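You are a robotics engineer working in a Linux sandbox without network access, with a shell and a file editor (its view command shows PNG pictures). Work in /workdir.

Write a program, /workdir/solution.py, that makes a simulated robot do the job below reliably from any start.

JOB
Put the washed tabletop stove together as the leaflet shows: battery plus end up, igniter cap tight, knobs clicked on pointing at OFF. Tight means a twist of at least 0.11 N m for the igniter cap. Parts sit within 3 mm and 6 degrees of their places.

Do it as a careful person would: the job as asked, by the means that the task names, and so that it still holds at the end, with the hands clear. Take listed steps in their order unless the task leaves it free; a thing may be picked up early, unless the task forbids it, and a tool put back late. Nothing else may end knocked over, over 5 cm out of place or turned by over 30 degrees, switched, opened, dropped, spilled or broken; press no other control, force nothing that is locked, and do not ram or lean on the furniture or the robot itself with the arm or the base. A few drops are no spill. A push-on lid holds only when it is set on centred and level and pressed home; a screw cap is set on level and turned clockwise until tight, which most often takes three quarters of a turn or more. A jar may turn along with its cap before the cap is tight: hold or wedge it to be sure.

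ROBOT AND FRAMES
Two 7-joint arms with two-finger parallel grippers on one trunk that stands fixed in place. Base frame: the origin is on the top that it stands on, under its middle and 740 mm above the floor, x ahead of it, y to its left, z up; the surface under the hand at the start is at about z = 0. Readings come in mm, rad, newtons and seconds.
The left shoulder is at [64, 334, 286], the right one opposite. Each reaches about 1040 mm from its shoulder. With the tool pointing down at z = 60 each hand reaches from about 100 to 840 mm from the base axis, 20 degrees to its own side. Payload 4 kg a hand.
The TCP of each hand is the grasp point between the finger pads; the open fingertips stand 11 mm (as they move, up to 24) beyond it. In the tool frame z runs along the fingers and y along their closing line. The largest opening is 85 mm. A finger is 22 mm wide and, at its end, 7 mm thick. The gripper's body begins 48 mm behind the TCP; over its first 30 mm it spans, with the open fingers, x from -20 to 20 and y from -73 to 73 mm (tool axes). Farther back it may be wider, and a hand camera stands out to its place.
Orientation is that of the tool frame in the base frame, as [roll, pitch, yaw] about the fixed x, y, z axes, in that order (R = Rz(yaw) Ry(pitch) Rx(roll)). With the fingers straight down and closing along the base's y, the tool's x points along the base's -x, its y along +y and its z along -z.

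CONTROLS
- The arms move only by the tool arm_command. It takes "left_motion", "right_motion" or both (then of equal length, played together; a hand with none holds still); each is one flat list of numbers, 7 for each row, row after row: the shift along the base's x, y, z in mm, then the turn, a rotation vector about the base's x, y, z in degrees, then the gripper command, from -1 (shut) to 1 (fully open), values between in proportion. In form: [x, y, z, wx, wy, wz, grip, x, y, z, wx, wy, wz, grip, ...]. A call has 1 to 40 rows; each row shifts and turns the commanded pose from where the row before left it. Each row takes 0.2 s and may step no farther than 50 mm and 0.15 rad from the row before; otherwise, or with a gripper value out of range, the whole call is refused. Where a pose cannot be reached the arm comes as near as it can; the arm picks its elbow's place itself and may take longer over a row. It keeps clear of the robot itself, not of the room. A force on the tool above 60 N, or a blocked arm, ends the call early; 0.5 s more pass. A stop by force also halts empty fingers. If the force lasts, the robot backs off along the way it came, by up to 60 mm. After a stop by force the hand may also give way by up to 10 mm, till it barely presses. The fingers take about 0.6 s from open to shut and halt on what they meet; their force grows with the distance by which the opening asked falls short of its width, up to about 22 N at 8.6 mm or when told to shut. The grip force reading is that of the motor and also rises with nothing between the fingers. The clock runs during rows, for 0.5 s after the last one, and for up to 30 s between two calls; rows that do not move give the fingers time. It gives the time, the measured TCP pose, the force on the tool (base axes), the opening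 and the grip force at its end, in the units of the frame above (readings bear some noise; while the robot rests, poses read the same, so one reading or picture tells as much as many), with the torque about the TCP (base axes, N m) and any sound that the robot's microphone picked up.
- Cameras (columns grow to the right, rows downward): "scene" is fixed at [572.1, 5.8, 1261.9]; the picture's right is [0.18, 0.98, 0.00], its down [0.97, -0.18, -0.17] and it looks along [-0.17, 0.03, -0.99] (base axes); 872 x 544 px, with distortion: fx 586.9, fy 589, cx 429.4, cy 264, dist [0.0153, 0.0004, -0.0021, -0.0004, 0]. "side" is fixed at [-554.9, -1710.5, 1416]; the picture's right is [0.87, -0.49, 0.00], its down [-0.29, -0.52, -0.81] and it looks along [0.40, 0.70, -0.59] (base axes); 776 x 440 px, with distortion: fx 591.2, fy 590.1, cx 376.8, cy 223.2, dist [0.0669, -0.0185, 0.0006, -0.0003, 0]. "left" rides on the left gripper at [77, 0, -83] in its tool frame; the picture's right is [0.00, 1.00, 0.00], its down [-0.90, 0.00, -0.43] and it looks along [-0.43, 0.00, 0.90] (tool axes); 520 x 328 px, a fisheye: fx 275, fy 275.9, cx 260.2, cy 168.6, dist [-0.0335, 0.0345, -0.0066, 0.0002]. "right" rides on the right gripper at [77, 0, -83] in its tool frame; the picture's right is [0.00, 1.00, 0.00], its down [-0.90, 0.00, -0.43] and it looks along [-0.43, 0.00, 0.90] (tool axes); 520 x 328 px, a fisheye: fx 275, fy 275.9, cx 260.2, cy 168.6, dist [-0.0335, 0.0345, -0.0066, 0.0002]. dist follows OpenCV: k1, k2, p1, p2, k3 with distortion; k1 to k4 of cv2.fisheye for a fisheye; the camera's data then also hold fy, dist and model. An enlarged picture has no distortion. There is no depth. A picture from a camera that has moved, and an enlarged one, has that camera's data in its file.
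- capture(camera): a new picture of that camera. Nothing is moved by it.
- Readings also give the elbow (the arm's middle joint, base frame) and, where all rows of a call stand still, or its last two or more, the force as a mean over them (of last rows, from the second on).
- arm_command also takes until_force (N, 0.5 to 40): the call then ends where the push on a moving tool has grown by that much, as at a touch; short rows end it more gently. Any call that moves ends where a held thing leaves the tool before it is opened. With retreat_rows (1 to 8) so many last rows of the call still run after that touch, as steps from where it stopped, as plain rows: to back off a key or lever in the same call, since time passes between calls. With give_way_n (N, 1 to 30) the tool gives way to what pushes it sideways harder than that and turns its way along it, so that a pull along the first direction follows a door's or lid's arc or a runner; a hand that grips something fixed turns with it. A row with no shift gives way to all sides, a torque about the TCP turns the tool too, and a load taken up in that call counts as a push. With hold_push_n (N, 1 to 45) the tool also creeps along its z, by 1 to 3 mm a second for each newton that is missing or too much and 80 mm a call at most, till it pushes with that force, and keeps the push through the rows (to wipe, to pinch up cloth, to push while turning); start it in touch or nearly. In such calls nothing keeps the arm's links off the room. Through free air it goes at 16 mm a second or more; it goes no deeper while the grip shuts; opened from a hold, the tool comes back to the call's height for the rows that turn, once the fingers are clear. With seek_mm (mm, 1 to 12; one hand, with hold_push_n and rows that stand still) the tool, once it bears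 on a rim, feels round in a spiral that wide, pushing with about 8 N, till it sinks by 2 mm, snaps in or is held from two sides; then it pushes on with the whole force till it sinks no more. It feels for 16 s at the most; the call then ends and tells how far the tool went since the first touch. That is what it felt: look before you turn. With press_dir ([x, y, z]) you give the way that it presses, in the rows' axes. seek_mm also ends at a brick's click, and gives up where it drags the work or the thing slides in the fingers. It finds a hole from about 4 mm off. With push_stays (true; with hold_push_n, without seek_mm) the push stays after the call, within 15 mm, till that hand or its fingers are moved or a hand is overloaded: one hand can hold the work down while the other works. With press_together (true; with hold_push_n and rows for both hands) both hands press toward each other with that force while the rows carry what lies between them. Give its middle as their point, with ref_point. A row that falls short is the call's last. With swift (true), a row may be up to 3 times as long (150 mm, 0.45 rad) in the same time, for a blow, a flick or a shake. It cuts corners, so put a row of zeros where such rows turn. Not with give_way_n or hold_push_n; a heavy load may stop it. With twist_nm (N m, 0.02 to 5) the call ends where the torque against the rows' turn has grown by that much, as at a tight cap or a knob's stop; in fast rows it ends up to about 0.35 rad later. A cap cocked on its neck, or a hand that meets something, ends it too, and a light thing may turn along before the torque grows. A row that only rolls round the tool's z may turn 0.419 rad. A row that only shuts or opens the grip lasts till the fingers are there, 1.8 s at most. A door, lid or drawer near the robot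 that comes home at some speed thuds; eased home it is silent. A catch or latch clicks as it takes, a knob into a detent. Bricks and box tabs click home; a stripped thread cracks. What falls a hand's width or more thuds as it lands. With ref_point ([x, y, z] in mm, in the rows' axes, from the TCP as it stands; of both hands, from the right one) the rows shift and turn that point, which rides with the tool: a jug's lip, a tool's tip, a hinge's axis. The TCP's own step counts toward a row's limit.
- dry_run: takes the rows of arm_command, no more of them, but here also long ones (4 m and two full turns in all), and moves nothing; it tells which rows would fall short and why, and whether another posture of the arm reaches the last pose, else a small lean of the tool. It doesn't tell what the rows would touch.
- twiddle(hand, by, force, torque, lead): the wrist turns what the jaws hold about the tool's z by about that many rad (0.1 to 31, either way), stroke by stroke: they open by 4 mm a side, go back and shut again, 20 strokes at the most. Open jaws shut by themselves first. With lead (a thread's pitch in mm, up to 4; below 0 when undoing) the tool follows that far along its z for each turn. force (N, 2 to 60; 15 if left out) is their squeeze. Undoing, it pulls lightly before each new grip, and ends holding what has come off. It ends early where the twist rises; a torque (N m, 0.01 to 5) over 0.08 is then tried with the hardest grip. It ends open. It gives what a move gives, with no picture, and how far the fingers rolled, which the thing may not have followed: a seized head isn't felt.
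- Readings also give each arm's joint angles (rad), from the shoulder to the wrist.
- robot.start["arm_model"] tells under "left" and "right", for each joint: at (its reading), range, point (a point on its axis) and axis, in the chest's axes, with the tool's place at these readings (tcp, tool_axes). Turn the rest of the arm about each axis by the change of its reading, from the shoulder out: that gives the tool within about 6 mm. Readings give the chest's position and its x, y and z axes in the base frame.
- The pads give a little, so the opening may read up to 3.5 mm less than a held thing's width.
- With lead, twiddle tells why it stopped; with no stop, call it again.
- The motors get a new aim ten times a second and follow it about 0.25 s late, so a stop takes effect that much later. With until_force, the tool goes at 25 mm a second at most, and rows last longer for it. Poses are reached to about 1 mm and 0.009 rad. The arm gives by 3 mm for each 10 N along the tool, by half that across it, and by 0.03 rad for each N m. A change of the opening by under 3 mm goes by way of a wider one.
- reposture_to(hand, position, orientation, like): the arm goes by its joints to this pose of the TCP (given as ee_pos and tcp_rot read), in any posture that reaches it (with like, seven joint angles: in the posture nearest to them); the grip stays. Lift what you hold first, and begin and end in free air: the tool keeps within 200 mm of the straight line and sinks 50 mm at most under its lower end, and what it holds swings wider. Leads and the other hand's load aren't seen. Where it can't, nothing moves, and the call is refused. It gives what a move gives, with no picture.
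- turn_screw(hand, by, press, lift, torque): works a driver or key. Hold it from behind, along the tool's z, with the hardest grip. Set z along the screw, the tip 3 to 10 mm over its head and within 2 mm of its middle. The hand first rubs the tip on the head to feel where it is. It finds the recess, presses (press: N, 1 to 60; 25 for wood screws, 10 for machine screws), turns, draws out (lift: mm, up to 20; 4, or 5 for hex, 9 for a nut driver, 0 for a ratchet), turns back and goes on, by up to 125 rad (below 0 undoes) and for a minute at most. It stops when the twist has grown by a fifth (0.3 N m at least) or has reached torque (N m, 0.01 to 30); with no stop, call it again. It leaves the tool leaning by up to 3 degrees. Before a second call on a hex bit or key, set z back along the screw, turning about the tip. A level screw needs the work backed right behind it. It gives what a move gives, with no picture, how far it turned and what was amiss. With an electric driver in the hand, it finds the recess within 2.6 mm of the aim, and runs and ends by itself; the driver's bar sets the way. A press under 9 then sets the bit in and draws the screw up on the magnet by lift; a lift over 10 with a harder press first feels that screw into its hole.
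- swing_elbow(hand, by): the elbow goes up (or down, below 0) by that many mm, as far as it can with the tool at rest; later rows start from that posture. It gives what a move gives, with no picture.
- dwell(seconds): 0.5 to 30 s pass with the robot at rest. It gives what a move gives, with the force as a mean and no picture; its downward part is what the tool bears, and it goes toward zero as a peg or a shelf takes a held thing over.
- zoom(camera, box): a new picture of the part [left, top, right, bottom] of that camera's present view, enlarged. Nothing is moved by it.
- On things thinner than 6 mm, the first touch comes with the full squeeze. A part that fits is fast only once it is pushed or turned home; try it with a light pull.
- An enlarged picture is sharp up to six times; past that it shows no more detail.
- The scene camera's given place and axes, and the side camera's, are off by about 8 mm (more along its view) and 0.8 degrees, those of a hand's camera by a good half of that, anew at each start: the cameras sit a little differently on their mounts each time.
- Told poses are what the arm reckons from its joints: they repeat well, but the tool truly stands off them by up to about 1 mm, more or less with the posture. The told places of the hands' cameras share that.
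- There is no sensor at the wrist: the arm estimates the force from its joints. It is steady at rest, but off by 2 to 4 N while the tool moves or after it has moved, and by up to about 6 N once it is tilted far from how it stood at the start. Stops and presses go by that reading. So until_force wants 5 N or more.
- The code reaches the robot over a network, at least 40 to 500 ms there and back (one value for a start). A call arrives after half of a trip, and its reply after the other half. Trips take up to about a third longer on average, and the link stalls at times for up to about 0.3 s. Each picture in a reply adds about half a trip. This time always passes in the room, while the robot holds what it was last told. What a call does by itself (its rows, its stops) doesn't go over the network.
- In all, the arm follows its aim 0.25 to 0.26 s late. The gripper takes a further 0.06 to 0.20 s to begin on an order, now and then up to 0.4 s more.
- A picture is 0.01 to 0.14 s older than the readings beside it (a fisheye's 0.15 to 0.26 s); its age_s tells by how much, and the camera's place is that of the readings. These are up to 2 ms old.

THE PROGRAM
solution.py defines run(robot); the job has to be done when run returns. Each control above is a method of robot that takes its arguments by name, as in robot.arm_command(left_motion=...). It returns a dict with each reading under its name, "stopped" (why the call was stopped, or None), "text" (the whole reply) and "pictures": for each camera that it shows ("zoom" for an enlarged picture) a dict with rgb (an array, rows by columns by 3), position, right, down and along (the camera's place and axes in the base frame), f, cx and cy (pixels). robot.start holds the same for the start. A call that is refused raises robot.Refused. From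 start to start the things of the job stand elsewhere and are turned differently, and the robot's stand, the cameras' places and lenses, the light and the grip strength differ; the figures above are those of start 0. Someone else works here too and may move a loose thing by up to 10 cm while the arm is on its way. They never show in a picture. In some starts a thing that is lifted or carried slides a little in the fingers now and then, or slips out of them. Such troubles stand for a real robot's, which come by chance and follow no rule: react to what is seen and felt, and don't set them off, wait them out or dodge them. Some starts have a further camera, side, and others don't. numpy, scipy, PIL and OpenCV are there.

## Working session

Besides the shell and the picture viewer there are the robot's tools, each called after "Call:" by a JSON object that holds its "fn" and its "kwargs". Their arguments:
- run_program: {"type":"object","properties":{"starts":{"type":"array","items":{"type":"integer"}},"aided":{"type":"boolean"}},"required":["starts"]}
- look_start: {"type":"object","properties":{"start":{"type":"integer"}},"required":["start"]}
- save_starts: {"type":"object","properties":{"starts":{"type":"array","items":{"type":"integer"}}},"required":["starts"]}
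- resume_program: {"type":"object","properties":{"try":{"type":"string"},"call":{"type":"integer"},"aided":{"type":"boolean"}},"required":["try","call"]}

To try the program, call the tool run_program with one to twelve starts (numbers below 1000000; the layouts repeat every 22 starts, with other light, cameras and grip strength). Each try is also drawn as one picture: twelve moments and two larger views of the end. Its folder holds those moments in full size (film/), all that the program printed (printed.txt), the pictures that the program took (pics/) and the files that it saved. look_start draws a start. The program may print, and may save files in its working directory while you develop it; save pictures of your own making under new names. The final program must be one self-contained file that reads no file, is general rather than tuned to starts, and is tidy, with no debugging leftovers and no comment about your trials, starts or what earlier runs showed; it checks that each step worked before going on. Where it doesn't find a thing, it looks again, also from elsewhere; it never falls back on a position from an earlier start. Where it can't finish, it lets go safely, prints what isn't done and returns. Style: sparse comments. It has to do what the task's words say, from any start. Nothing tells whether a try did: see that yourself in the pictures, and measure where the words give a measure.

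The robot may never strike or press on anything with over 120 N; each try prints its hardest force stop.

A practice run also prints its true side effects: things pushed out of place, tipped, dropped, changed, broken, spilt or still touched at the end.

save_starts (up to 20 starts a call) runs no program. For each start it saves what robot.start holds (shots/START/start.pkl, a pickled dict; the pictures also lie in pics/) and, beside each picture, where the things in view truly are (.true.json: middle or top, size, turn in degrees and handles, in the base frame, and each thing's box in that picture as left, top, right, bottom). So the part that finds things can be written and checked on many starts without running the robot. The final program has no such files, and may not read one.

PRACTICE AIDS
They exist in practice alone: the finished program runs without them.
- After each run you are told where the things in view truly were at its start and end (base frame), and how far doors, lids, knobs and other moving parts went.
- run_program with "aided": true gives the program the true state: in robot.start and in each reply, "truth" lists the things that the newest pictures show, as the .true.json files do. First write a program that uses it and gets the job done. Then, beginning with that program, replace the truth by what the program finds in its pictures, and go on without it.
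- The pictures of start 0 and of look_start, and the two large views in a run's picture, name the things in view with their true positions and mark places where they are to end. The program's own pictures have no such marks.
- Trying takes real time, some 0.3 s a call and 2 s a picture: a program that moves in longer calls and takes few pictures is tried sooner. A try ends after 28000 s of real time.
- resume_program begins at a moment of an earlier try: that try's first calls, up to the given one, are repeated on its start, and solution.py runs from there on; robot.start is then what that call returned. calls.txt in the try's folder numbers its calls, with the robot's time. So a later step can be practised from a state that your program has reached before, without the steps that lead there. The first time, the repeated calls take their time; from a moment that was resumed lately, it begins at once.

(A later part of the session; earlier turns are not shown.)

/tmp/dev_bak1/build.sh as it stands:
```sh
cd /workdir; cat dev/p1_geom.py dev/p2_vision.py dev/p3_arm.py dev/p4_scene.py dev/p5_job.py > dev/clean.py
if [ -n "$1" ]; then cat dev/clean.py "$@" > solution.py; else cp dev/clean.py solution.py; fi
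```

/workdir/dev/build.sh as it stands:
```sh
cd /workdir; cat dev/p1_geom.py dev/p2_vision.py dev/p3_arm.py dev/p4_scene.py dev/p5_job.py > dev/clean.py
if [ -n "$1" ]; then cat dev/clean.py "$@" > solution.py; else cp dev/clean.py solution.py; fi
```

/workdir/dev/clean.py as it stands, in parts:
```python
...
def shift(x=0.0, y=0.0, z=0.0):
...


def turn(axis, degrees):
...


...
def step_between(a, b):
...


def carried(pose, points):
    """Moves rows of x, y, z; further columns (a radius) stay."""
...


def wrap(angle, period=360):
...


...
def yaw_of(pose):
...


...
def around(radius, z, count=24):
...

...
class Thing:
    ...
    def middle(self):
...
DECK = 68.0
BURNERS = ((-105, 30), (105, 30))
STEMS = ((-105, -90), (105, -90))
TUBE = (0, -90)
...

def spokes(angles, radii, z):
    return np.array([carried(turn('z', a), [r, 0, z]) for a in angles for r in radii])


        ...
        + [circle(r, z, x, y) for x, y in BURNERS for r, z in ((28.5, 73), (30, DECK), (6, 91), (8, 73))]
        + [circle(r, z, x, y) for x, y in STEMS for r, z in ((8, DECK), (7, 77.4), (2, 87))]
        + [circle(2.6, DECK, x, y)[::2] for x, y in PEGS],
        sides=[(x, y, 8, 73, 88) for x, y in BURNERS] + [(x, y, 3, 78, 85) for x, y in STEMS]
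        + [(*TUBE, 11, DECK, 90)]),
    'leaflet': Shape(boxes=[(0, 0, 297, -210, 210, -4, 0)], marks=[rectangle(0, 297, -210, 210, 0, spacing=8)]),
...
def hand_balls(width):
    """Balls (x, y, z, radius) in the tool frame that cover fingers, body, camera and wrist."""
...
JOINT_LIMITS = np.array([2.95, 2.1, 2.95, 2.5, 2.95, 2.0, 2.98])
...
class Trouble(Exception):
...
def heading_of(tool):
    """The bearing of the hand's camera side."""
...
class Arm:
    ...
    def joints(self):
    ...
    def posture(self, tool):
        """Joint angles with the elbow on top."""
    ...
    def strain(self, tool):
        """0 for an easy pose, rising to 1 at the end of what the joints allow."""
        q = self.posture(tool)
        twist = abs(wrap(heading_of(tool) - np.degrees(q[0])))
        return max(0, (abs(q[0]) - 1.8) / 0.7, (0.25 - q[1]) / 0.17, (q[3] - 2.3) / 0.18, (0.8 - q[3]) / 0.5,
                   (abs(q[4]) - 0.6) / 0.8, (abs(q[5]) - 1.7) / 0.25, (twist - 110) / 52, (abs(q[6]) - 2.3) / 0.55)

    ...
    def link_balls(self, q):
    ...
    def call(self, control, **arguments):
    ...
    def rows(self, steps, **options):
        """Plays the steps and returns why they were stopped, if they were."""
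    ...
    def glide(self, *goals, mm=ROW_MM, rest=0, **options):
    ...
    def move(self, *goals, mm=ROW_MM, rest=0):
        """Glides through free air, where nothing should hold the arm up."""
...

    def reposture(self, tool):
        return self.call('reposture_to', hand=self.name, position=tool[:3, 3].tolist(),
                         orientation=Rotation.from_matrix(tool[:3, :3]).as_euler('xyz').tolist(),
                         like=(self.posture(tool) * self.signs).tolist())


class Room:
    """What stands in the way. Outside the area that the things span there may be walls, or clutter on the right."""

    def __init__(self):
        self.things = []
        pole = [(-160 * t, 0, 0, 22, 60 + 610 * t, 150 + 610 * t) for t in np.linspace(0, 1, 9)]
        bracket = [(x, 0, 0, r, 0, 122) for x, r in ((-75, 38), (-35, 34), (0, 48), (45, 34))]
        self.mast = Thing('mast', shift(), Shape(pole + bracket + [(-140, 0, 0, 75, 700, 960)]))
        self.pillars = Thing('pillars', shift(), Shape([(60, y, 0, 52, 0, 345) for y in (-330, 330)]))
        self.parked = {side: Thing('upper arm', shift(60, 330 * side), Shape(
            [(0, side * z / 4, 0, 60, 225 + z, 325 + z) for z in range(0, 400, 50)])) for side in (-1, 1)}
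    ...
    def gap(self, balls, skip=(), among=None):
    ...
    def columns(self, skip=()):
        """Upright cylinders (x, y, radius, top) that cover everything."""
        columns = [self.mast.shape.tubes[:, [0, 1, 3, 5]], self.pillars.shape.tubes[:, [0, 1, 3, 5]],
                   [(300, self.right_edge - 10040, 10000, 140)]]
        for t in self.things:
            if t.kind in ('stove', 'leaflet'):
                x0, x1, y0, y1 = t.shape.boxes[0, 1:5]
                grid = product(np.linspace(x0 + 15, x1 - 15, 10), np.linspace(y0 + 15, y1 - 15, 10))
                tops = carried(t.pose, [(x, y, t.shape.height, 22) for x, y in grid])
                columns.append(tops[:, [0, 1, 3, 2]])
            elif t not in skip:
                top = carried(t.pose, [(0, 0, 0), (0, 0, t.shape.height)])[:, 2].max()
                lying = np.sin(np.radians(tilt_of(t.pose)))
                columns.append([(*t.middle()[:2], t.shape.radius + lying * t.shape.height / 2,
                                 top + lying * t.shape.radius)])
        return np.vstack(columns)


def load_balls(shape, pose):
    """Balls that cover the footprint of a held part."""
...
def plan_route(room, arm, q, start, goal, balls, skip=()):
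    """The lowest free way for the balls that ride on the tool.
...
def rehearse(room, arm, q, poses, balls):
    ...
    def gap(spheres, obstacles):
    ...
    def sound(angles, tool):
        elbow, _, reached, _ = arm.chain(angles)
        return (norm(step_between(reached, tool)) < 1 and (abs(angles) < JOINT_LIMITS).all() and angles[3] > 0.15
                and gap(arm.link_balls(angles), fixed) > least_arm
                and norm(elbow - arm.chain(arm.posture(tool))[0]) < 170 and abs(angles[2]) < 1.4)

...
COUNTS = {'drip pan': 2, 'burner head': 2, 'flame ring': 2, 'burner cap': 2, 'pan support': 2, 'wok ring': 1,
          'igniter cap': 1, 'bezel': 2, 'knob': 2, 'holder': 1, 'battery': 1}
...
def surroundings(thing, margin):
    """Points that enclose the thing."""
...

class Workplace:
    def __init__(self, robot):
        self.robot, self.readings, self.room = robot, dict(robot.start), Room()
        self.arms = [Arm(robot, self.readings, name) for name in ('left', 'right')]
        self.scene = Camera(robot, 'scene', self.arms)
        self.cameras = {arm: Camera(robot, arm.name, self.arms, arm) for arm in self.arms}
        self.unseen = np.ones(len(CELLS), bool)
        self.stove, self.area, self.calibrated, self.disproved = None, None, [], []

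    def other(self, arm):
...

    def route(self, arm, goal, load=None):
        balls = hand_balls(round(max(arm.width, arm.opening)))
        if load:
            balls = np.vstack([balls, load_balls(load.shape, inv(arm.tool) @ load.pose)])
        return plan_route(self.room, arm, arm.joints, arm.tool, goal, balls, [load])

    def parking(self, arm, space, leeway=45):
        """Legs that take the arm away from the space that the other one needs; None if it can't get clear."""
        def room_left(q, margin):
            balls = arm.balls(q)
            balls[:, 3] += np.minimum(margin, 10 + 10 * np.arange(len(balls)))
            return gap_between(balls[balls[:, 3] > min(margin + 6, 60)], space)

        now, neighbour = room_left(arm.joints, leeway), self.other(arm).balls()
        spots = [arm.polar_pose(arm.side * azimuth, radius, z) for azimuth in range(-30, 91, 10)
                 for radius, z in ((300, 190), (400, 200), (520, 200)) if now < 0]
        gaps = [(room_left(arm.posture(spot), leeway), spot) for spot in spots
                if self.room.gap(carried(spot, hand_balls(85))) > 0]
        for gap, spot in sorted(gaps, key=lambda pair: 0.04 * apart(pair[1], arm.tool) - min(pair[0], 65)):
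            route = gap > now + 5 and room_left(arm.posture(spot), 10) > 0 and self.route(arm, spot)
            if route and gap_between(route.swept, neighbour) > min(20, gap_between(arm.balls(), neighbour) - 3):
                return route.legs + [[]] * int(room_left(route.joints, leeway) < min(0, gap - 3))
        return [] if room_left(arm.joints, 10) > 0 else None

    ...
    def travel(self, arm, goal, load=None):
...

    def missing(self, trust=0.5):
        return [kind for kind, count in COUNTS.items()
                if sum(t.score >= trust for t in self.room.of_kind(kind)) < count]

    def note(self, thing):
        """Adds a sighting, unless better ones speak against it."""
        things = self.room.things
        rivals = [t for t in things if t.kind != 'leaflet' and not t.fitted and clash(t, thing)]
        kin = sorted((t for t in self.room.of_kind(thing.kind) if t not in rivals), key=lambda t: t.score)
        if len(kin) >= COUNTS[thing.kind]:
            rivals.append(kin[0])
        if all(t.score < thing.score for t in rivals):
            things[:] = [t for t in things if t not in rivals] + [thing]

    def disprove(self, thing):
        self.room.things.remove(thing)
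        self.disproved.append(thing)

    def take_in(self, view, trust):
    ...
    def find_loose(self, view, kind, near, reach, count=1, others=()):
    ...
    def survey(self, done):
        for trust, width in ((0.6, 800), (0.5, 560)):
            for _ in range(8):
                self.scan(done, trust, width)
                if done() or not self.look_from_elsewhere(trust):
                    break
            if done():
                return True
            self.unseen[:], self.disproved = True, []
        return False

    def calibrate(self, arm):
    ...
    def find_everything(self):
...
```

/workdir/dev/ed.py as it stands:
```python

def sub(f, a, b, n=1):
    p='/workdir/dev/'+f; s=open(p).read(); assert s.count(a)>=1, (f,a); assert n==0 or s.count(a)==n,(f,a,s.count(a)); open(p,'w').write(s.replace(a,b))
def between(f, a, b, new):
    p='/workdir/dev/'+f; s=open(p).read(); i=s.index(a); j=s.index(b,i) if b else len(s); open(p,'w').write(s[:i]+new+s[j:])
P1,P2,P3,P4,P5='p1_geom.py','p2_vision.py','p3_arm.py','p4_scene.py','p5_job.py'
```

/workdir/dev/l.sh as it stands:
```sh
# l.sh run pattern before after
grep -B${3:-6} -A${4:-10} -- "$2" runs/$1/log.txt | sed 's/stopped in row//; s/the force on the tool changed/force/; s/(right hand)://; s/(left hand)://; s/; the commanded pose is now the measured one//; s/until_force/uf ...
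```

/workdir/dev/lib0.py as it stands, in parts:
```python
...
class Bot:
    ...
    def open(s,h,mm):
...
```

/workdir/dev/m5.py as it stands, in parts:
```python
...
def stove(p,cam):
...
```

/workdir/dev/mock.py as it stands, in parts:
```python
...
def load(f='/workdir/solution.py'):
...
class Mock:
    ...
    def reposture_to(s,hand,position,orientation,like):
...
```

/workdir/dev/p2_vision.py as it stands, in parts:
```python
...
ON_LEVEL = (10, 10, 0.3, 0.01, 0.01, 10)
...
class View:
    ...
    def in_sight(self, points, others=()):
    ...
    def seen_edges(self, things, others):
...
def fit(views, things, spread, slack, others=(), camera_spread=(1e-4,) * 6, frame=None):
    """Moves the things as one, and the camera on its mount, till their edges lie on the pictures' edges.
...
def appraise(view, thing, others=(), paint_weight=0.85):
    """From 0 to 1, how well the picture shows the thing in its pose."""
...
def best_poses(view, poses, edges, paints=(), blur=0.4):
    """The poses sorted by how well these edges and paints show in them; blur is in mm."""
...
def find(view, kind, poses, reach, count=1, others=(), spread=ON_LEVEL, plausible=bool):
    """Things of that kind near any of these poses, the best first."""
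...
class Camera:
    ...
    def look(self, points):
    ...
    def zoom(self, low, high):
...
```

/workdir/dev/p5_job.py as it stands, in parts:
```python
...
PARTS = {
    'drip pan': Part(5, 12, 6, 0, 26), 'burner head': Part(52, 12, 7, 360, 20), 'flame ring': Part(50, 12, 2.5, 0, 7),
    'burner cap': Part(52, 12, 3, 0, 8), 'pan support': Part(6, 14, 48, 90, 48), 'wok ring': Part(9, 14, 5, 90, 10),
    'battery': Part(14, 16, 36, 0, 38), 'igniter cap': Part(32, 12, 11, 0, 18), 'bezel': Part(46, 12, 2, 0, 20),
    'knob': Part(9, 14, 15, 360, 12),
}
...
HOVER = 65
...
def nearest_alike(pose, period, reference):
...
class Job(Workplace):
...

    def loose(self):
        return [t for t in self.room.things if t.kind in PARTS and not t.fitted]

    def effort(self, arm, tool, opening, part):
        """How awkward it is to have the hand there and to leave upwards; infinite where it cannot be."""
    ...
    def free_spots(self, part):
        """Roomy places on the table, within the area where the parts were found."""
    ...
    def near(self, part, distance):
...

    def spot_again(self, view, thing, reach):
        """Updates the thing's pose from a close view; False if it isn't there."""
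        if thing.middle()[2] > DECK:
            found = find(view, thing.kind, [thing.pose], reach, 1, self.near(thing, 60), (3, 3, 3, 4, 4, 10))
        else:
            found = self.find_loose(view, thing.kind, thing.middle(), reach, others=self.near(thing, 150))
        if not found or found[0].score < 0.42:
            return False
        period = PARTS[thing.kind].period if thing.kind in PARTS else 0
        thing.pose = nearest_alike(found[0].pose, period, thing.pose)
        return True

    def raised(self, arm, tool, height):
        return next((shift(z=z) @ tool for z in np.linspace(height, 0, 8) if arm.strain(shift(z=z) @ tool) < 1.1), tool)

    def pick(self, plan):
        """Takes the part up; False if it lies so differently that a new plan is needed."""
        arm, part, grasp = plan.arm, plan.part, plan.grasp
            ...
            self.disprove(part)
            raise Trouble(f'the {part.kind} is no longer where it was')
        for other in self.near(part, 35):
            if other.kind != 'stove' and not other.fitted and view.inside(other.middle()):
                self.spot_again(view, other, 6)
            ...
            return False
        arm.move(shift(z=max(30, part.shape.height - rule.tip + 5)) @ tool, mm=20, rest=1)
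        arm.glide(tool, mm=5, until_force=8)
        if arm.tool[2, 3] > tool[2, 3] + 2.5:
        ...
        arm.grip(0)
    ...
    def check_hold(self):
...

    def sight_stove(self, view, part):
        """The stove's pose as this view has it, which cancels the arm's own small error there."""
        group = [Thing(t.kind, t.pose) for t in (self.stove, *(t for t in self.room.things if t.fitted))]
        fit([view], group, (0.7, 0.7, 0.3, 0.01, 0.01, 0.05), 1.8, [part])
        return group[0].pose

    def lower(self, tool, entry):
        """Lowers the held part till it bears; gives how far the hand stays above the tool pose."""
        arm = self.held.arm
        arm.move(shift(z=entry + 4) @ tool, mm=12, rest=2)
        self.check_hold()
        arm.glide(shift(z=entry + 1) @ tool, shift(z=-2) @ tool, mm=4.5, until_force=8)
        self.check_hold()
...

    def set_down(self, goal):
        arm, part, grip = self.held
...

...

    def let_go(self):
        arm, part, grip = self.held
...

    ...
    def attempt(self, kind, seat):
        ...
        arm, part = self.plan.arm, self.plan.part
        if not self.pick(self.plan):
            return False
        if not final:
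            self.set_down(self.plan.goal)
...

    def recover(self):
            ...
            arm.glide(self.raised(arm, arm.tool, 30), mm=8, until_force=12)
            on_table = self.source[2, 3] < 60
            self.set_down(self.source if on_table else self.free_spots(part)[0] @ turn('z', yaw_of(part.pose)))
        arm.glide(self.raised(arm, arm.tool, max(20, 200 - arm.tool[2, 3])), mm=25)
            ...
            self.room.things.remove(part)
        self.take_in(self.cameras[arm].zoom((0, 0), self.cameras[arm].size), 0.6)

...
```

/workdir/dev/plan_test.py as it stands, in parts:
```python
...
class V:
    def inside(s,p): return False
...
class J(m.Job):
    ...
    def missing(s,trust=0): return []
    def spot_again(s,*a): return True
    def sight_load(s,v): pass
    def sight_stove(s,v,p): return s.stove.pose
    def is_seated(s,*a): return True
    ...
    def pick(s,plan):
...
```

View /workdir/pics/m.png

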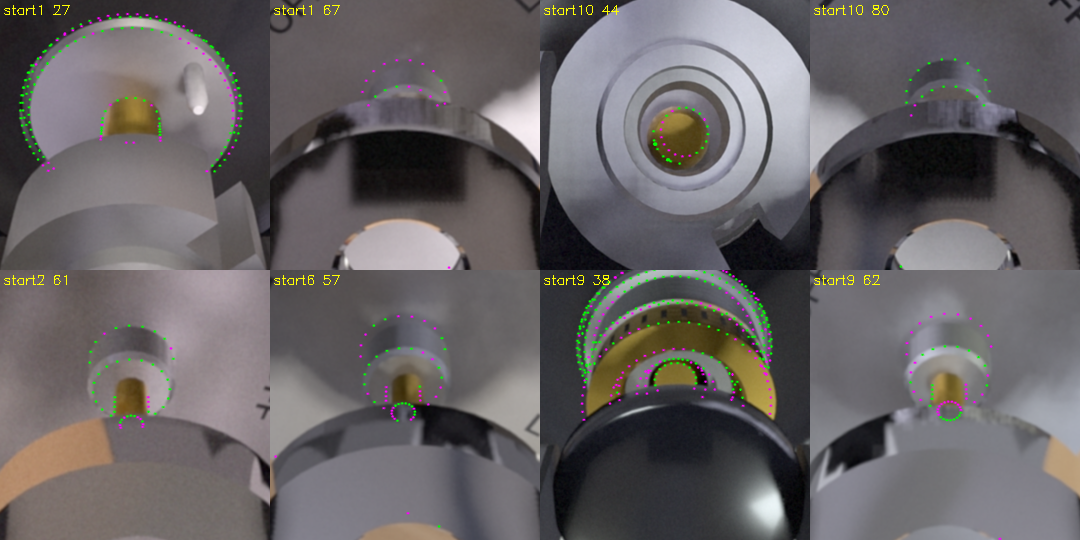

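```bash
cd /workdir && cp -r dev /tmp/dev_bak2 && python3 - <<'E'
exec(open('dev/ed.py').read())
# E: seat sighting
sub(P1,"for r, z in ((8, DECK), (7, 77.4), (2, 87))]","for r, z in ((8, DECK), (7, 77.4), (3, 77.4), (2, 87))]")
sub(P1,'''        + [(*TUBE, 11, DECK, 90)]),''','''        + [(x, y, 8, DECK, 76.5) for x, y in STEMS] + [(*TUBE, 11, DECK, 90)]),''')
sub(P1,'''

def spokes(''','''BRASS = np.vstack([around(r, z, 12) + [x, y, 0] for spots, r, heights in (
    (STEMS, 2.9, (79, 82, 85)), (BURNERS, 7.9, (76, 82, 88))) for x, y in spots for z in heights])


def spokes(''')
between(P5,'    def sight_stove','    def lower','''    def sight_stove(self, view, part):
        """The stove's pose as this view has it, which cancels the arm's own small error there."""
        group = [Thing(t.kind, t.pose) for t in (self.stove, *(t for t in self.room.things if t.fitted))]
        edges, brass = view.seen_edges(group, [part]), BRASS[view.in_sight(BRASS, [part, *group])]
        if len(edges) > 20:
            shifts = [shift(x, y) for x, y in product(np.arange(-4, 4.1, 0.5), repeat=2)]
            best = best_poses(view, shifts, edges, [('brass', brass)] * (len(brass) > 12))[0]
            group = [Thing(t.kind, best @ t.pose) for t in group]
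            fit([view], group, (1, 1, 0.3, 0.01, 0.01, 0.01), 1, [part])
        return group[0].pose

''')
between(P5,'    def set_down','    def let_go','''    def set_down(self, goal, insist=False):
        arm, part, grip = self.held
        self.travel(arm, self.raised(arm, shift(z=25) @ goal @ inv(grip), HOVER - 25), part)
        self.check_hold()
        with suppress(Trouble):
            self.sight_load(self.cameras[arm].look(surroundings(part, 15)))
        tool = goal @ inv(self.held.grip)
        if self.lower(tool, max(20, arm.tool[2, 3] - tool[2, 3] - 4)) > 8 and not insist:
            raise Trouble(f'something lies where the {part.kind} was to be set down')
        self.let_go()
        part.pose = goal

    def viewpoint(self, goal):
        """A tool pose over the seat, drawn back if it can be so that a small part doesn't hide its seat."""
        arm, part, grip = self.held
        over = self.raised(arm, shift(z=PARTS[part.kind].entry + 8) @ goal @ inv(grip), 17)
        for distance in (30, 20, 10) if part.shape.radius < 30 else ():
            tool = shift(*carried(turn('z', heading_of(over)), [-distance, 0, 0])) @ over
            route = (arm.strain(tool) < 1.1 and self.room.gap(carried(tool, self.riders(arm, part)), [part]) > 8
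                     and self.route(arm, tool, part))
            if route and self.parking(self.other(arm), route.swept) is not None:
                return tool
        return over

    def set_on_seat(self, goal):
        arm, part, _ = self.held
        rule = PARTS[part.kind]
        allowed = 6 if part.kind == 'knob' else 2
        for feeling in (0, 3, 4):
            self.travel(arm, self.viewpoint(goal), part)
            self.check_hold()
            view = self.cameras[arm].look(np.vstack([surroundings(part, 12), surroundings(Thing(part.kind, goal), 22)]))
            self.sight_load(view)
            seen = self.sight_stove(view, part) @ inv(self.stove.pose) @ goal
            tool = nearest_alike(seen, rule.period, part.pose) @ inv(self.held.grip)
            if self.lower(tool, rule.entry) > allowed and feeling:
                arm.rows([np.zeros(6)] * 3, hold_push_n=9, seek_mm=feeling, press_dir=[0, 0, -1])
                self.check_hold()
            if arm.tool[2, 3] - tool[2, 3] < allowed:
                return
            arm.glide(shift(z=rule.entry + 8) @ tool, mm=8)
            self.check_hold()
        raise Trouble(f'the {part.kind} does not go down onto its seat')

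''')
between(P4,'    def route(self','    def parking','''    def riders(self, arm, load):
        """Balls that cover the hand and its load, in the tool frame."""
        balls = hand_balls(round(max(arm.width, arm.opening)))
        return np.vstack([balls, load_balls(load.shape, inv(arm.tool) @ load.pose)]) if load else balls

    def route(self, arm, goal, load=None):
        return plan_route(self.room, arm, arm.joints, arm.tool, goal, self.riders(arm, load), [load])

''')
sub(P5,'''            on_table = self.source[2, 3] < 60
            self.set_down(self.source if on_table else self.free_spots(part)[0] @ turn('z', yaw_of(part.pose)))''',
'''            spot = self.source if self.source[2, 3] < 60 else self.free_spots(part)[0] @ turn('z', yaw_of(part.pose))
            self.set_down(spot, insist=True)''')
# A
between(P5,'    def spot_again','    def raised','''    def spot_again(self, view, thing, reach):
        """Updates the thing's pose from a close view; False if it isn't there."""
        others, period = self.near(thing, 150), PARTS[thing.kind].period if thing.kind in PARTS else 0
        if thing.middle()[2] > DECK:
            found = find(view, thing.kind, [thing.pose], reach, 1, others, (3, 3, 3, 4, 4, 10))
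        else:
            found = self.find_loose(view, thing.kind, thing.middle(), reach, others=others)
        if not found or found[0].score < 0.42:
            return False
        best, unturned = found[0], Thing(thing.kind, nearest_alike(found[0].pose, 0, thing.pose))
        if period and abs(wrap(yaw_of(best.pose) - yaw_of(thing.pose), period)) > 15:
            fit([view], [unturned], ON_LEVEL, 2.5, others)
            best = unturned if appraise(view, unturned, others) > best.score - 0.015 else best
        thing.pose, thing.score = nearest_alike(best.pose, period, thing.pose), max(thing.score, found[0].score)
        return True

''')
sub(P5,'''        if not self.pick(self.plan):
            return False''','''        if not self.pick(self.plan):
            self.failed.append(self.plan)
            return False''')
# B
sub(P4,'''        if all(t.score < thing.score for t in rivals):''','''        if all(evidence(t) < evidence(thing) for t in rivals):''')
sub(P4,'''class Workplace:''','''def evidence(thing):
    """A shape with more edges is less likely to match by chance."""
    return (thing.score - 0.35) * np.sqrt(len(thing.shape.edges()))


class Workplace:''')
sub(P4,'''            self.unseen[:], self.disproved = True, []
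''','''            self.unseen[:], self.disproved = True, []
            self.doubt(self.loose())
''')
sub(P4,'''    def disprove(self, thing):''','''    def doubt(self, things):
        """These are to be looked for again, and any clear new sighting overrules them."""
        for thing in things:
            thing.score = min(thing.score, 0.52)

    def disprove(self, thing):''')
sub(P4,'''    def missing(self, trust=0.5):''','''    def loose(self):
        return [t for t in self.room.things if t.kind in COUNTS and t.kind != 'holder' and not t.fitted]

    def missing(self, trust=0.5):''')
sub(P5,'''    def loose(self):
        return [t for t in self.room.things if t.kind in PARTS and not t.fitted]

''','')
# D
sub(P3,"[(300, self.right_edge - 10040, 10000, 140)]]","[(300, self.right_edge - 10040, 10000, 140), (0, 0, 10000, 50)]]")
sub(P3,'''"""Upright cylinders (x, y, radius, top) that cover everything."""''','''"""Upright cylinders (x, y, radius, top) that cover everything, also parts that were moved unseen."""''')
sub(P5,'''        arm.move(shift(z=max(30, part.shape.height - rule.tip + 5)) @ tool, mm=20, rest=1)
''','''        arm.move(shift(z=arm.tool[2, 3] - tool[2, 3] - 3) @ tool, mm=20, rest=1)
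''')
sub(P5,'''        self.take_in(self.cameras[arm].zoom((0, 0), self.cameras[arm].size), 0.6)''',
'''        view = self.cameras[arm].zoom((0, 0), self.cameras[arm].size)
        self.doubt(t for t in self.loose() if view.inside(t.middle()) and appraise(view, t, self.near(t, 150)) < 0.5)
        self.take_in(view, 0.6)''')
E
bash dev/l.sh 015_start10 REFUSED 4 3 170 | head -50; cat dev/pt.sh; cat dev/plan_test.py
```

```text
 71 120 6r R {'uf': 8} [152.6 251.1 28.7] F [0. 2.2 0.4] Tz 0.05 op 57.5 
 72 121 1r R [152.7 251.1 28.7] F [0.1 3.3 0.1] Tz -0.03 op 50.0 
 73 122 3r R [152.9 251.5 52.9] F [ 0.5 1.6 -4.2] Tz -0.09 op 50.0 
 74 124 6r R [213.7 248.2 139.1] F [ 0. 3.3 -2.3] Tz -0.22 op 50.0 
 75 124 REFUSED reposture_to it found no way there; nothing moved
 76 126 4r R {'uf': 12} [213.7 247.8 168.8] F [ 1.2 0.4 -4.1] Tz -0.10 op 50.0 
 77 128 8r R [153.5 251.2 67.8] F [-1.2 2.4 -0.8] Tz -0.22 op 50.0 
 78 128 sight_load burner head sc 0.97 t0.1 slid [-0.3 0.1 -0.6 -0.3 0.3 -0.2] TRUE d[ 0.5 -0.3 0.2] y5.0 t0 z[39.0, 64.0] #29
--
 89 144 7r R {'uf': 8} [152.9 251.5 28.6] F [-0.4 1.1 0.7] Tz 0.02 op 57.2 
 90 145 1r R [152.7 251.4 28.8] F [-1.1 0. -0.1] Tz 0.00 op 50.0 
 91 146 2r R [152.5 251. 52.2] F [ 0. 1.1 -3.5] Tz -0.23 op 50.0 
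 92 148 6r R [213.7 247.5 139.2] F [-0.6 1.6 -1.7] Tz -0.04 op 50.0 
 93 148 REFUSED reposture_to it found no way there; nothing moved
 94 150 4r R {'uf': 12} [214.2 247.5 168.7] F [ 0.3 2.3 -2.7] Tz -0.16 op 50.0 
 95 152 7r R [152.3 251.7 68.5] F [ 1.5 0.8 -0.3] Tz 0.17 op 50.0 
 96 152 sight_load burner head sc 0.98 t0.4 slid [ 0. -0. -0.3 0.1 0. -0. ] TRUE d[ 0.5 -0.3 0.9] y5.0 t1 z[40.0, 65.0] #32
--
107 168 7r R {'uf': 8} [153. 252.4 28.1] F [-1.8 1.3 0.2] Tz -0.14 op 57.2 
108 170 1r R [153.3 252.6 28.5] F [-0.8 1.2 0. ] Tz -0.11 op 50.0 
109 171 2r R [152.7 252.2 52.7] F [-0.3 2.5 -3.4] Tz -0.14 op 50.0 
110 173 6r R [214.2 248.2 138.5] F [-2.1 1.1 -1.7] Tz -0.06 op 50.0 
111 173 REFUSED reposture_to it found no way there; nothing moved
112 175 4r R {'uf': 12} [214.7 248.8 167.7] F [ 1.5 1.7 -2.7] Tz -0.19 op 50.0 
113 177 7r R [152.6 252. 68.8] F [-0.2 1.3 -1.3] Tz -0.11 op 50.0 
114 177 sight_load burner head sc 0.97 t0.3 slid [ 0. 0.1 -0.5 -0.2 0.3 -0.2] TRUE d[ 0.9 -0.2 0.4] y5.0 t0 z[40.0, 65.0] #35
--
125 193 7r R {'uf': 8} [153.3 253.2 29.6] F [-2.1 1.5 -0.1] Tz -0.12 op 57.2 
126 195 1r R [153.4 252.8 29.2] F [ 0.4 2.5 -1.6] Tz 0.04 op 50.0 
127 196 3r R [153.5 252.8 53.1] F [ 0.8 2.2 -4.5] Tz -0.04 op 50.0 
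128 198 6r R [214.9 248.3 138.5] F [-0.4 1.8 -2.2] Tz -0.05 op 50.0 
129 198 REFUSED reposture_to it found no way there; nothing moved
130 200 4r R {'uf': 12} [214.9 249.1 168.9] F [-0.4 0.9 -4.1] Tz -0.34 op 50.0 
131 202 8r R [153.2 251.8 69.5] F [-0.7 2.5 -0.7] Tz -0.15 op 50.0 
132 202 sight_load burner head sc 0.97 t0.3 slid [-0.3 -0.1 -0. 0.3 0.3 0. ] TRUE d[ 0.7 -0.4 0.5] y5.0 t0 z[40.0, 66.0] #38
--
143 218 7r R {'uf': 8} [153.1 253.8 28.6] F [-2.4 -0.3 0.8] Tz -0.05 op 57.2 
144 219 1r R [153.1 253.5 28.8] F [-1.3 0.7 -0.5] Tz -0.14 op 50.5 
145 220 2r R [152.9 253.1 52.5] F [-0.1 0.8 -3.3] Tz -0.17 op 50.5 
146 222 6r R [215.3 249.3 138.5] F [-1. 1.4 -2. ] Tz -0.07 op 50.5 
147 222 REFUSED reposture_to it found no way there; nothing moved
148 224 4r R {'uf': 12} [214.8 249.6 169. ] F [-0.1 0.1 -3.9] Tz -0.04 op 50.5 
149 226 7r R [153.4 253.3 68.1] F [ 1.1 2.6 -1. ] Tz 0.09 op 50.5 
150 226 sight_load burner head sc 0.97 t0.2 slid [-0.5 -0. -0.5 0. -0.1 0.3] TRUE d[ 0.6 -0.1 0.4] y5.0 t0 z[39.0, 65.0] #41
--
217 337 6r R {'uf': 8} [ 380.5 -155.3 23.2] F [0.2 0.7 0.7] Tz -0.05 op 64.0 
218 339 1r R [ 380.5 -155.4 23.6] F [0.3 0.5 0.9] Tz -0.06 op 51.6 
219 340 2r R [ 379.8 -155.3 47.1] F [ 0.5 -0.1 -4.9] Tz -0.29 op 51.6 
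220 341 5r R [390.9 -94.8 108.9] F [ 1. 0. -2.2] Tz 0.07 op 51.6 
221 341 REFUSED reposture_to it found no way there; nothing moved
cd /workdir; cat dev/p1_geom.py dev/p2_vision.py dev/p3_arm.py dev/p4_scene.py dev/p5_job.py > dev/clean.py
(timeout 550 python3 dev/plan_test.py $(seq 0 2 21) > /tmp/a.txt 2>&1 &  timeout 550 python3 dev/plan_test.py $(seq 1 2 21) > /tmp/b.txt 2>&1; wait); cat /tmp/a.txt /tmp/b.txt | sort -n -s | uniq -c | cut -c 6-
import sys,time,numpy as np
sys.path.insert(0,'/workdir/dev')
from mock import *
m=load('/workdir/dev/clean.py');np.set_printoptions(precision=2,suppress=True,linewidth=170)
N={'tabletop stove':'stove','knob bezel':'bezel','stove knob':'knob'}
import os
EX=pickle.load(open('/workdir/dev/layouts.pkl','rb')) if os.path.exists('/workdir/dev/layouts.pkl') else {}
class V:
    def inside(s,p): return False
m.Camera.look=lambda s,p:V()
class J(m.Job):
    def find_everything(s):
        if s.n in EX: s.room.things=[m.Thing(k,p) for k,p in EX[s.n]]
        else:
          for t in s.robot.start['truth']:
            P=m.shift(*t['centre'][:2])@m.turn('z',t['yaw'])
            if t['tilt']: P=P@m.turn('z',-90)@m.shift(-25,0,7)@m.turn('y',90)
            s.room.things.append(m.Thing(N.get(t['name'],t['name']),P))
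          st=s.room.of_kind('stove')[0];back=m.carried(st.pose,st.shape.marks[:,:3])[:,0].max()
          s.room.things.append(m.Thing('leaflet',m.shift(max(back+25,520),st.pose[1,3])@m.turn('y',-60)))
        for t in s.room.things: t.score=1
        s.stove=s.room.of_kind('stove')[0];s.room.place_walls(25);s.calibrated=s.arms;s.untangle()
        s.area=m.cv2.convexHull(np.float32([t.middle()[:2] for t in s.room.things if t.kind!='leaflet']))
    def missing(s,trust=0): return []
    def spot_again(s,*a): return True
    def sight_load(s,v): pass
    def sight_stove(s,v,p): return s.stove.pose
    def is_seated(s,*a): return True
    def click_on(s,*a): pass
    def screw_on(s,*a): pass
    def check_all(s): pass
    def pick(s,plan):
        s.robot.hold=m.PARTS[plan.part.kind].width
        T=plan.part.pose@plan.grasp.tool;lean=180-m.tilt_of(T)
        s.log.append('%s%s:%s%.1f%s%s'%('' if plan.goal[2,3]>20 else '**',plan.part.kind.split()[-1][:3],plan.arm.name[0].upper(),plan.cost,'/%d'%round(lean) if lean>1 else '','n' if plan.grasp.opening-s.robot.hold<8 else ''))
        return super().pick(plan)
for n in (map(int,sys.argv[1:]) if sys.argv[1:] else range(22)):
    r=Mock(m,n);j=J(r);j.n=n;j.log=[];t0=time.time();j.held=None;j.find_everything()
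    try:
        for kind,seat in m.STEPS:
            if not [t for t in j.room.of_kind(kind) if not t.fitted]: continue
            for _ in range(4):
                if j.attempt(kind,seat): break
            else: j.log.append('FAIL')
    except m.Trouble as e: j.log.append('TROUBLE %s'%e)
    print(n,'t=%d cpu=%d repos=%d arms=%d'%(r.rd['time_s'],time.time()-t0,r.repos,r.least),' '.join(l for l in j.log if len(l)>8 or l[5:]>'0.4'),flush=True)
    if r.least<8: print(n,r.where)
```

```bash
cd /workdir && cat dev/resume.py; cat > dev/x.py <<'E'
def experiment(job):
    job.find_everything(); arm = job.arms[1]; arm.width = 0
    def show(s): print(s, arm.joints.round(2).tolist(), arm.posture(arm.tool).round(2).tolist(), arm.tool[:3,3], job.readings['time_s'])
    show('start'); t0 = arm.tool
    for dz in (0, 60, 120):
        arm.glide(shift(z=dz) @ t0)
        try:
            job.robot.r.reposture_to(hand='right', position=(arm.tool[:3, 3]).tolist(), orientation=Rotation.from_matrix(arm.tool[:3, :3]).as_euler('xyz').tolist(), like=(arm.joints * arm.signs).tolist()); print(dz, 'same ok')
        except job.robot.Refused as e: print(dz, 'same', e)
    arm.glide(t0); show('back')
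    print(arm.call('swing_elbow', hand='right', by=200), [l for l in job.readings['text'].split('\n') if not re.match('left|right|chest|time|truth', l)]); show('swung')
    try: arm.reposture(arm.tool); show('repostured')
    except job.robot.Refused as e: print(e)
E
python3 dev/resume.py 015_start10 74 dev/x.py
```

```text
# resume.py run call [x.py]  -> solution.py with the state embedded
import sys,pickle,base64,glob,subprocess
d=pickle.load(open(sorted(glob.glob(f'/workdir/runs/{sys.argv[1]}') or glob.glob(f'/workdir/runs/{sys.argv[1]}*'))[-1]+'/tape.pkl','rb'));n=int(sys.argv[2])
st=d['states'].get(n) or max([c for c in d['cases'] if c['n']<=n],key=lambda c:c['n'])['state']
print('states at',list(d['states']))
open('/workdir/dev/res.py','w').write('\nRESUME=%r\n'%base64.b64encode(pickle.dumps(st)))
subprocess.run(['bash','/workdir/dev/build.sh','dev/harness.py','dev/res.py',*sys.argv[3:]])
states at [27, 40, 53, 67, 85, 103, 121, 139, 157, 172, 186, 199, 213, 233, 251, 266, 280, 293, 307, 321, 355, 373, 386, 400]
```

Call:
{"fn": "resume_program", "kwargs": {"try": "015_start10", "call": 74}}

```text
start 10: the program ran to its end; ended at 137 s after 10 calls; force stops 0; side effects: ts head0 is still touched; picture: runs/016_start10/film.png
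truly, at the start (base frame, mm): tabletop stove middle [327.0, 215.0, 46.0], turned -90.0 degrees; drip pan middle [214.0, 710.0, 8.0], turned 124.0 degrees; burner head middle [154.0, 256.0, 13.0], turned 5.0 degrees; flame ring middle [217.0, -58.0, 7.0], turned -99.0 degrees; burner cap middle [315.0, -60.0, 6.0], turned 8.0 degrees; pan support middle [111.0, 501.0, 30.0], turned 90.0 degrees; knob bezel middle [179.0, -305.0, 5.0], turned -100.0 degrees; drip pan middle [479.0, 732.0, 8.0], turned -172.0 degrees; burner head middle [149.0, 156.0, 13.0], turned -100.0 degrees; flame ring middle [290.0, -140.0, 7.0], turned -69.0 degrees; burner cap middle [380.0, -155.0, 6.0], turned 95.0 degrees; pan support middle [437.0, 546.0, 30.0], turned 105.0 degrees; knob bezel middle [504.0, -282.0, 5.0], turned 15.0 degrees; wok ring middle [565.0, -111.0, 20.0], turned 174.0 degrees; battery middle [261.0, -308.0, 25.0], turned 97.0 degrees; stove knob middle [235.0, -230.0, 14.0], turned -5.0 degrees
truly, at the end (base frame, mm): tabletop stove middle [327.0, 215.0, 46.0], turned -90.0 degrees; drip pan middle [358.0, 321.0, 76.0], turned 81.0 degrees; burner head middle [217.0, 252.0, 123.0], turned -11.0 degrees; flame ring middle [217.0, -58.0, 7.0], turned -99.0 degrees; burner cap middle [315.0, -60.0, 6.0], turned 8.0 degrees; pan support middle [111.0, 501.0, 30.0], turned 90.0 degrees; knob bezel middle [179.0, -305.0, 5.0], turned -100.0 degrees; drip pan middle [357.0, 110.0, 76.0], turned 113.0 degrees; burner head middle [357.0, 321.0, 86.0], turned -90.0 degrees; flame ring middle [290.0, -140.0, 7.0], turned -69.0 degrees; burner cap middle [380.0, -155.0, 6.0], turned 95.0 degrees; pan support middle [437.0, 546.0, 30.0], turned 105.0 degrees; knob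 bezel middle [504.0, -282.0, 5.0], turned 15.0 degrees; wok ring middle [565.0, -111.0, 20.0], turned 174.0 degrees; battery middle [261.0, -308.0, 25.0], turned 97.0 degrees; stove knob middle [235.0, -230.0, 14.0], turned -5.0 degrees
start [2.01, 0.71, -0.72, 1.94, 0.25, 0.02, 0.46] [1.52, 0.62, 0.0, 1.92, 1.54, -0.42, -1.0] [213.8 248.  139.2] 125.1
0 same ok
60 same ok
120 same ok
back [2.01, 0.71, -0.73, 1.94, 0.25, 0.02, 0.46] [1.52, 0.62, 0.0, 1.92, 1.54, -0.42, -1.0] [214.5 248.1 139.8] 131.6
None []
swung [1.67, 0.62, -0.21, 1.93, -1.56, 0.3, 2.14] [1.52, 0.62, 0.0, 1.92, 1.53, -0.42, -1.0] [214.1 248.3 139.5] 136.5
  7   136 REFUSED reposture_to it found no way there; nothing moved
it found no way there; nothing moved
  7   136 END cpu 0 pics 0
```

```bash
cd /workdir && python3 - <<'E'
exec(open('dev/ed.py').read())
sub(P3,'''                   (abs(q[4]) - 0.6) / 0.8, (abs(q[5]) - 1.7) / 0.25, (twist - 110) / 52, (abs(q[6]) - 2.3) / 0.55)''',
'''                   (abs(q[4]) - 0.6) / 0.7, (q[5] - 1.7) / 0.25, (0.5 - q[5]) / 0.3, (twist - 110) / 52,
                   (abs(q[6]) - 2.3) / 0.55)''')
sub(P3,'''        return (norm(step_between(reached, tool)) < 1 and (abs(angles) < JOINT_LIMITS).all() and angles[3] > 0.15
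                and gap(arm.link_balls(angles), fixed) > least_arm''','''        return (norm(step_between(reached, tool)) < 1 and (abs(angles) < JOINT_LIMITS).all()
                and min(angles[3], angles[5]) > 0.12 and gap(arm.link_balls(angles), fixed) > least_arm''')
between(P3,'    def reposture','\n\nclass Room','''    def reposture(self, tool):
        """Goes to the pose with the elbow on top or, if there is no way, at least swings the elbow up."""
        try:
            return self.call('reposture_to', hand=self.name, position=tool[:3, 3].tolist(),
                             orientation=Rotation.from_matrix(tool[:3, :3]).as_euler('xyz').tolist(),
                             like=(self.posture(tool) * self.signs).tolist())
        except self.robot.Refused:
            return self.call('swing_elbow', hand=self.name, by=200)
''')
E
time bash dev/pt.sh
```

```text
 1 0 t=371 cpu=21 repos=1 arms=35 hea:L0.8 rin:R0.3/12 sup:L0.5/12 rin:R0.5 bat:R0.5 bez:R0.9 bez:R1.3/32 **kno:R1.5/32 kno:R0.6
 1 1 t=384 cpu=21 repos=1 arms=44 hea:L0.9/12 hea:R0.8/12 rin:L0.5 rin:L0.6/12 bat:R0.7 bez:L1.3/12 bez:L0.8 **kno:R1.3/12 kno:R1.0
 1 2 t=361 cpu=18 repos=1 arms=35 pan:L0.9/22 hea:R0.4/12 rin:L0.7 cap:R0.6 cap:R0.7/12 sup:L0.7/22 bez:R0.9/12 bez:R1.3/32 kno:R0.5
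 1 3 t=363 cpu=18 repos=2 arms=23 rin:L0.5 bat:R0.7 bez:R1.3 bez:L1.3/12 kno:R1.7
 1 4 t=380 cpu=20 repos=0 arms=52 pan:L0.4/12 hea:R0.4/12 rin:R0.4/12 rin:R1.0/32 cap:R0.4/12 cap:R0.7/22 sup:L0.7 bat:R2.5/45 bez:R1.1/12 bez:R1.0/22 **kno:R0.8
 1 5 t=379 cpu=19 repos=1 arms=66 pan:L0.3/12 hea:R1.2/42 rin:L0.5 rin:R1.2/32 cap:R0.6 cap:R0.4/12 sup:L0.4/12 bat:R0.6/12 bez:R0.6 bez:R0.8/12 **kno:R1.9/22 kno:L0.6
 1 6 t=372 cpu=20 repos=0 arms=47 hea:L0.4/12 hea:L1.1/22 bat:R0.7 bez:L1.3/12 bez:L1.6/22 **kno:R1.8/12 kno:R1.4
 1 7 t=387 cpu=24 repos=1 arms=13 pan:L0.4/12 hea:L0.7/12 hea:L1.5/22 rin:L0.5/12 rin:R0.5/12 cap:L0.7/12 cap:R0.4/12 sup:L0.4/12 rin:R0.6 bat:R1.0/12 bez:R1.4/12 bez:L0.6 **kno:R2.5/32 kno:R1.3
 1 8 t=357 cpu=20 repos=1 arms=26 hea:L0.9/12 rin:L0.7 sup:L0.6/12 bat:L0.7/12 bez:L1.1/12 bez:L1.0 kno:R1.1
 1 9 t=383 cpu=23 repos=1 arms=41 pan:L0.4/12 hea:L0.5 rin:L0.5 rin:L0.6 cap:R0.6 sup:L0.5/12 rin:R0.5 bat:R0.5 bez:R1.3/12 bez:L1.3/12 **kno:R0.9/12 kno:R0.5
 1 10 t=390 cpu=20 repos=1 arms=24 hea:R1.4/12 hea:R3.6/22n sup:L0.5/12 bat:R1.3/22 bez:R1.1 bez:R1.6/32 **kno:L2.0 kno:R1.5
 1 11 t=350 cpu=21 repos=0 arms=22 pan:L0.5/12 hea:L0.6 hea:R0.9/32 rin:R0.5 rin:R0.7/22 cap:R0.6/12 cap:R0.4/12 sup:L0.6/22 bat:R0.6/12 bez:R0.6 bez:R1.3/32 **kno:R0.6/12
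 1 12 t=363 cpu=20 repos=1 arms=22 hea:L0.6 hea:R1.4/42 rin:L0.5/12 rin:R1.7/42 cap:L0.4/12 bat:R0.7 bez:R1.1 bez:L0.6 kno:R2.0
 1 13 t=365 cpu=19 repos=2 arms=49 rin:R0.5 bat:R0.7 bez:L1.0/12 bez:R0.5 kno:R1.6
 1 14 t=400 cpu=21 repos=2 arms=24 hea:L0.9/22 hea:R0.6/12 rin:R0.5/12 sup:L0.4/12 bat:R2.5/45 bez:R1.0 bez:L0.8/12 **kno:R3.0/32 kno:R2.0
 1 15 t=401 cpu=22 repos=4 arms=30 bat:R0.7 bez:R1.2 bez:R1.1/12 **kno:L2.6/12 kno:R1.5
 1 16 t=394 cpu=20 repos=2 arms=41 rin:R1.2/32 bat:R0.7 bez:R1.1 bez:L0.7 **kno:R1.9/22 kno:R0.8
 1 17 t=356 cpu=18 repos=1 arms=24 hea:L0.7/22 rin:L0.5 cap:L0.5 bat:R0.7 bez:R1.1 bez:L1.1 kno:R1.8
 1 18 t=370 cpu=25 repos=4 arms=27 pan:R0.6 hea:R0.4/12 hea:R0.9/32 rin:R0.3/12 rin:R0.6/12 cap:R0.4/12 bat:R0.7/12 bez:R1.1/22
 1 19 t=357 cpu=20 repos=1 arms=56 pan:L0.6/12 hea:L0.7/22 rin:L0.5 rin:R0.5 bat:R0.6 bez:R1.2/12 bez:R1.4/32 **kno:R2.3/32 kno:R0.6
 1 20 t=368 cpu=18 repos=1 arms=28 hea:R0.7/12 rin:L0.6 bat:R0.9 bez:L1.4/12 bez:R2.1/42 kno:R1.6
 1 21 t=367 cpu=22 repos=0 arms=31 pan:L0.3/12 hea:R1.3/42 rin:L0.7/22 rin:L0.8 sup:L0.4/12 rin:R0.5 bat:R0.6 bez:R0.8 bez:R1.0/22 **kno:R0.9/12 kno:R0.5
real	3m53.126s
user	7m38.795s
sys	0m0.933s
```

```bash
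cd /workdir && bash dev/build.sh dev/harness.py && python3 -m pyflakes dev/clean.py 2>&1 | head
```

```text
python3.13: No module named pyflakes
```

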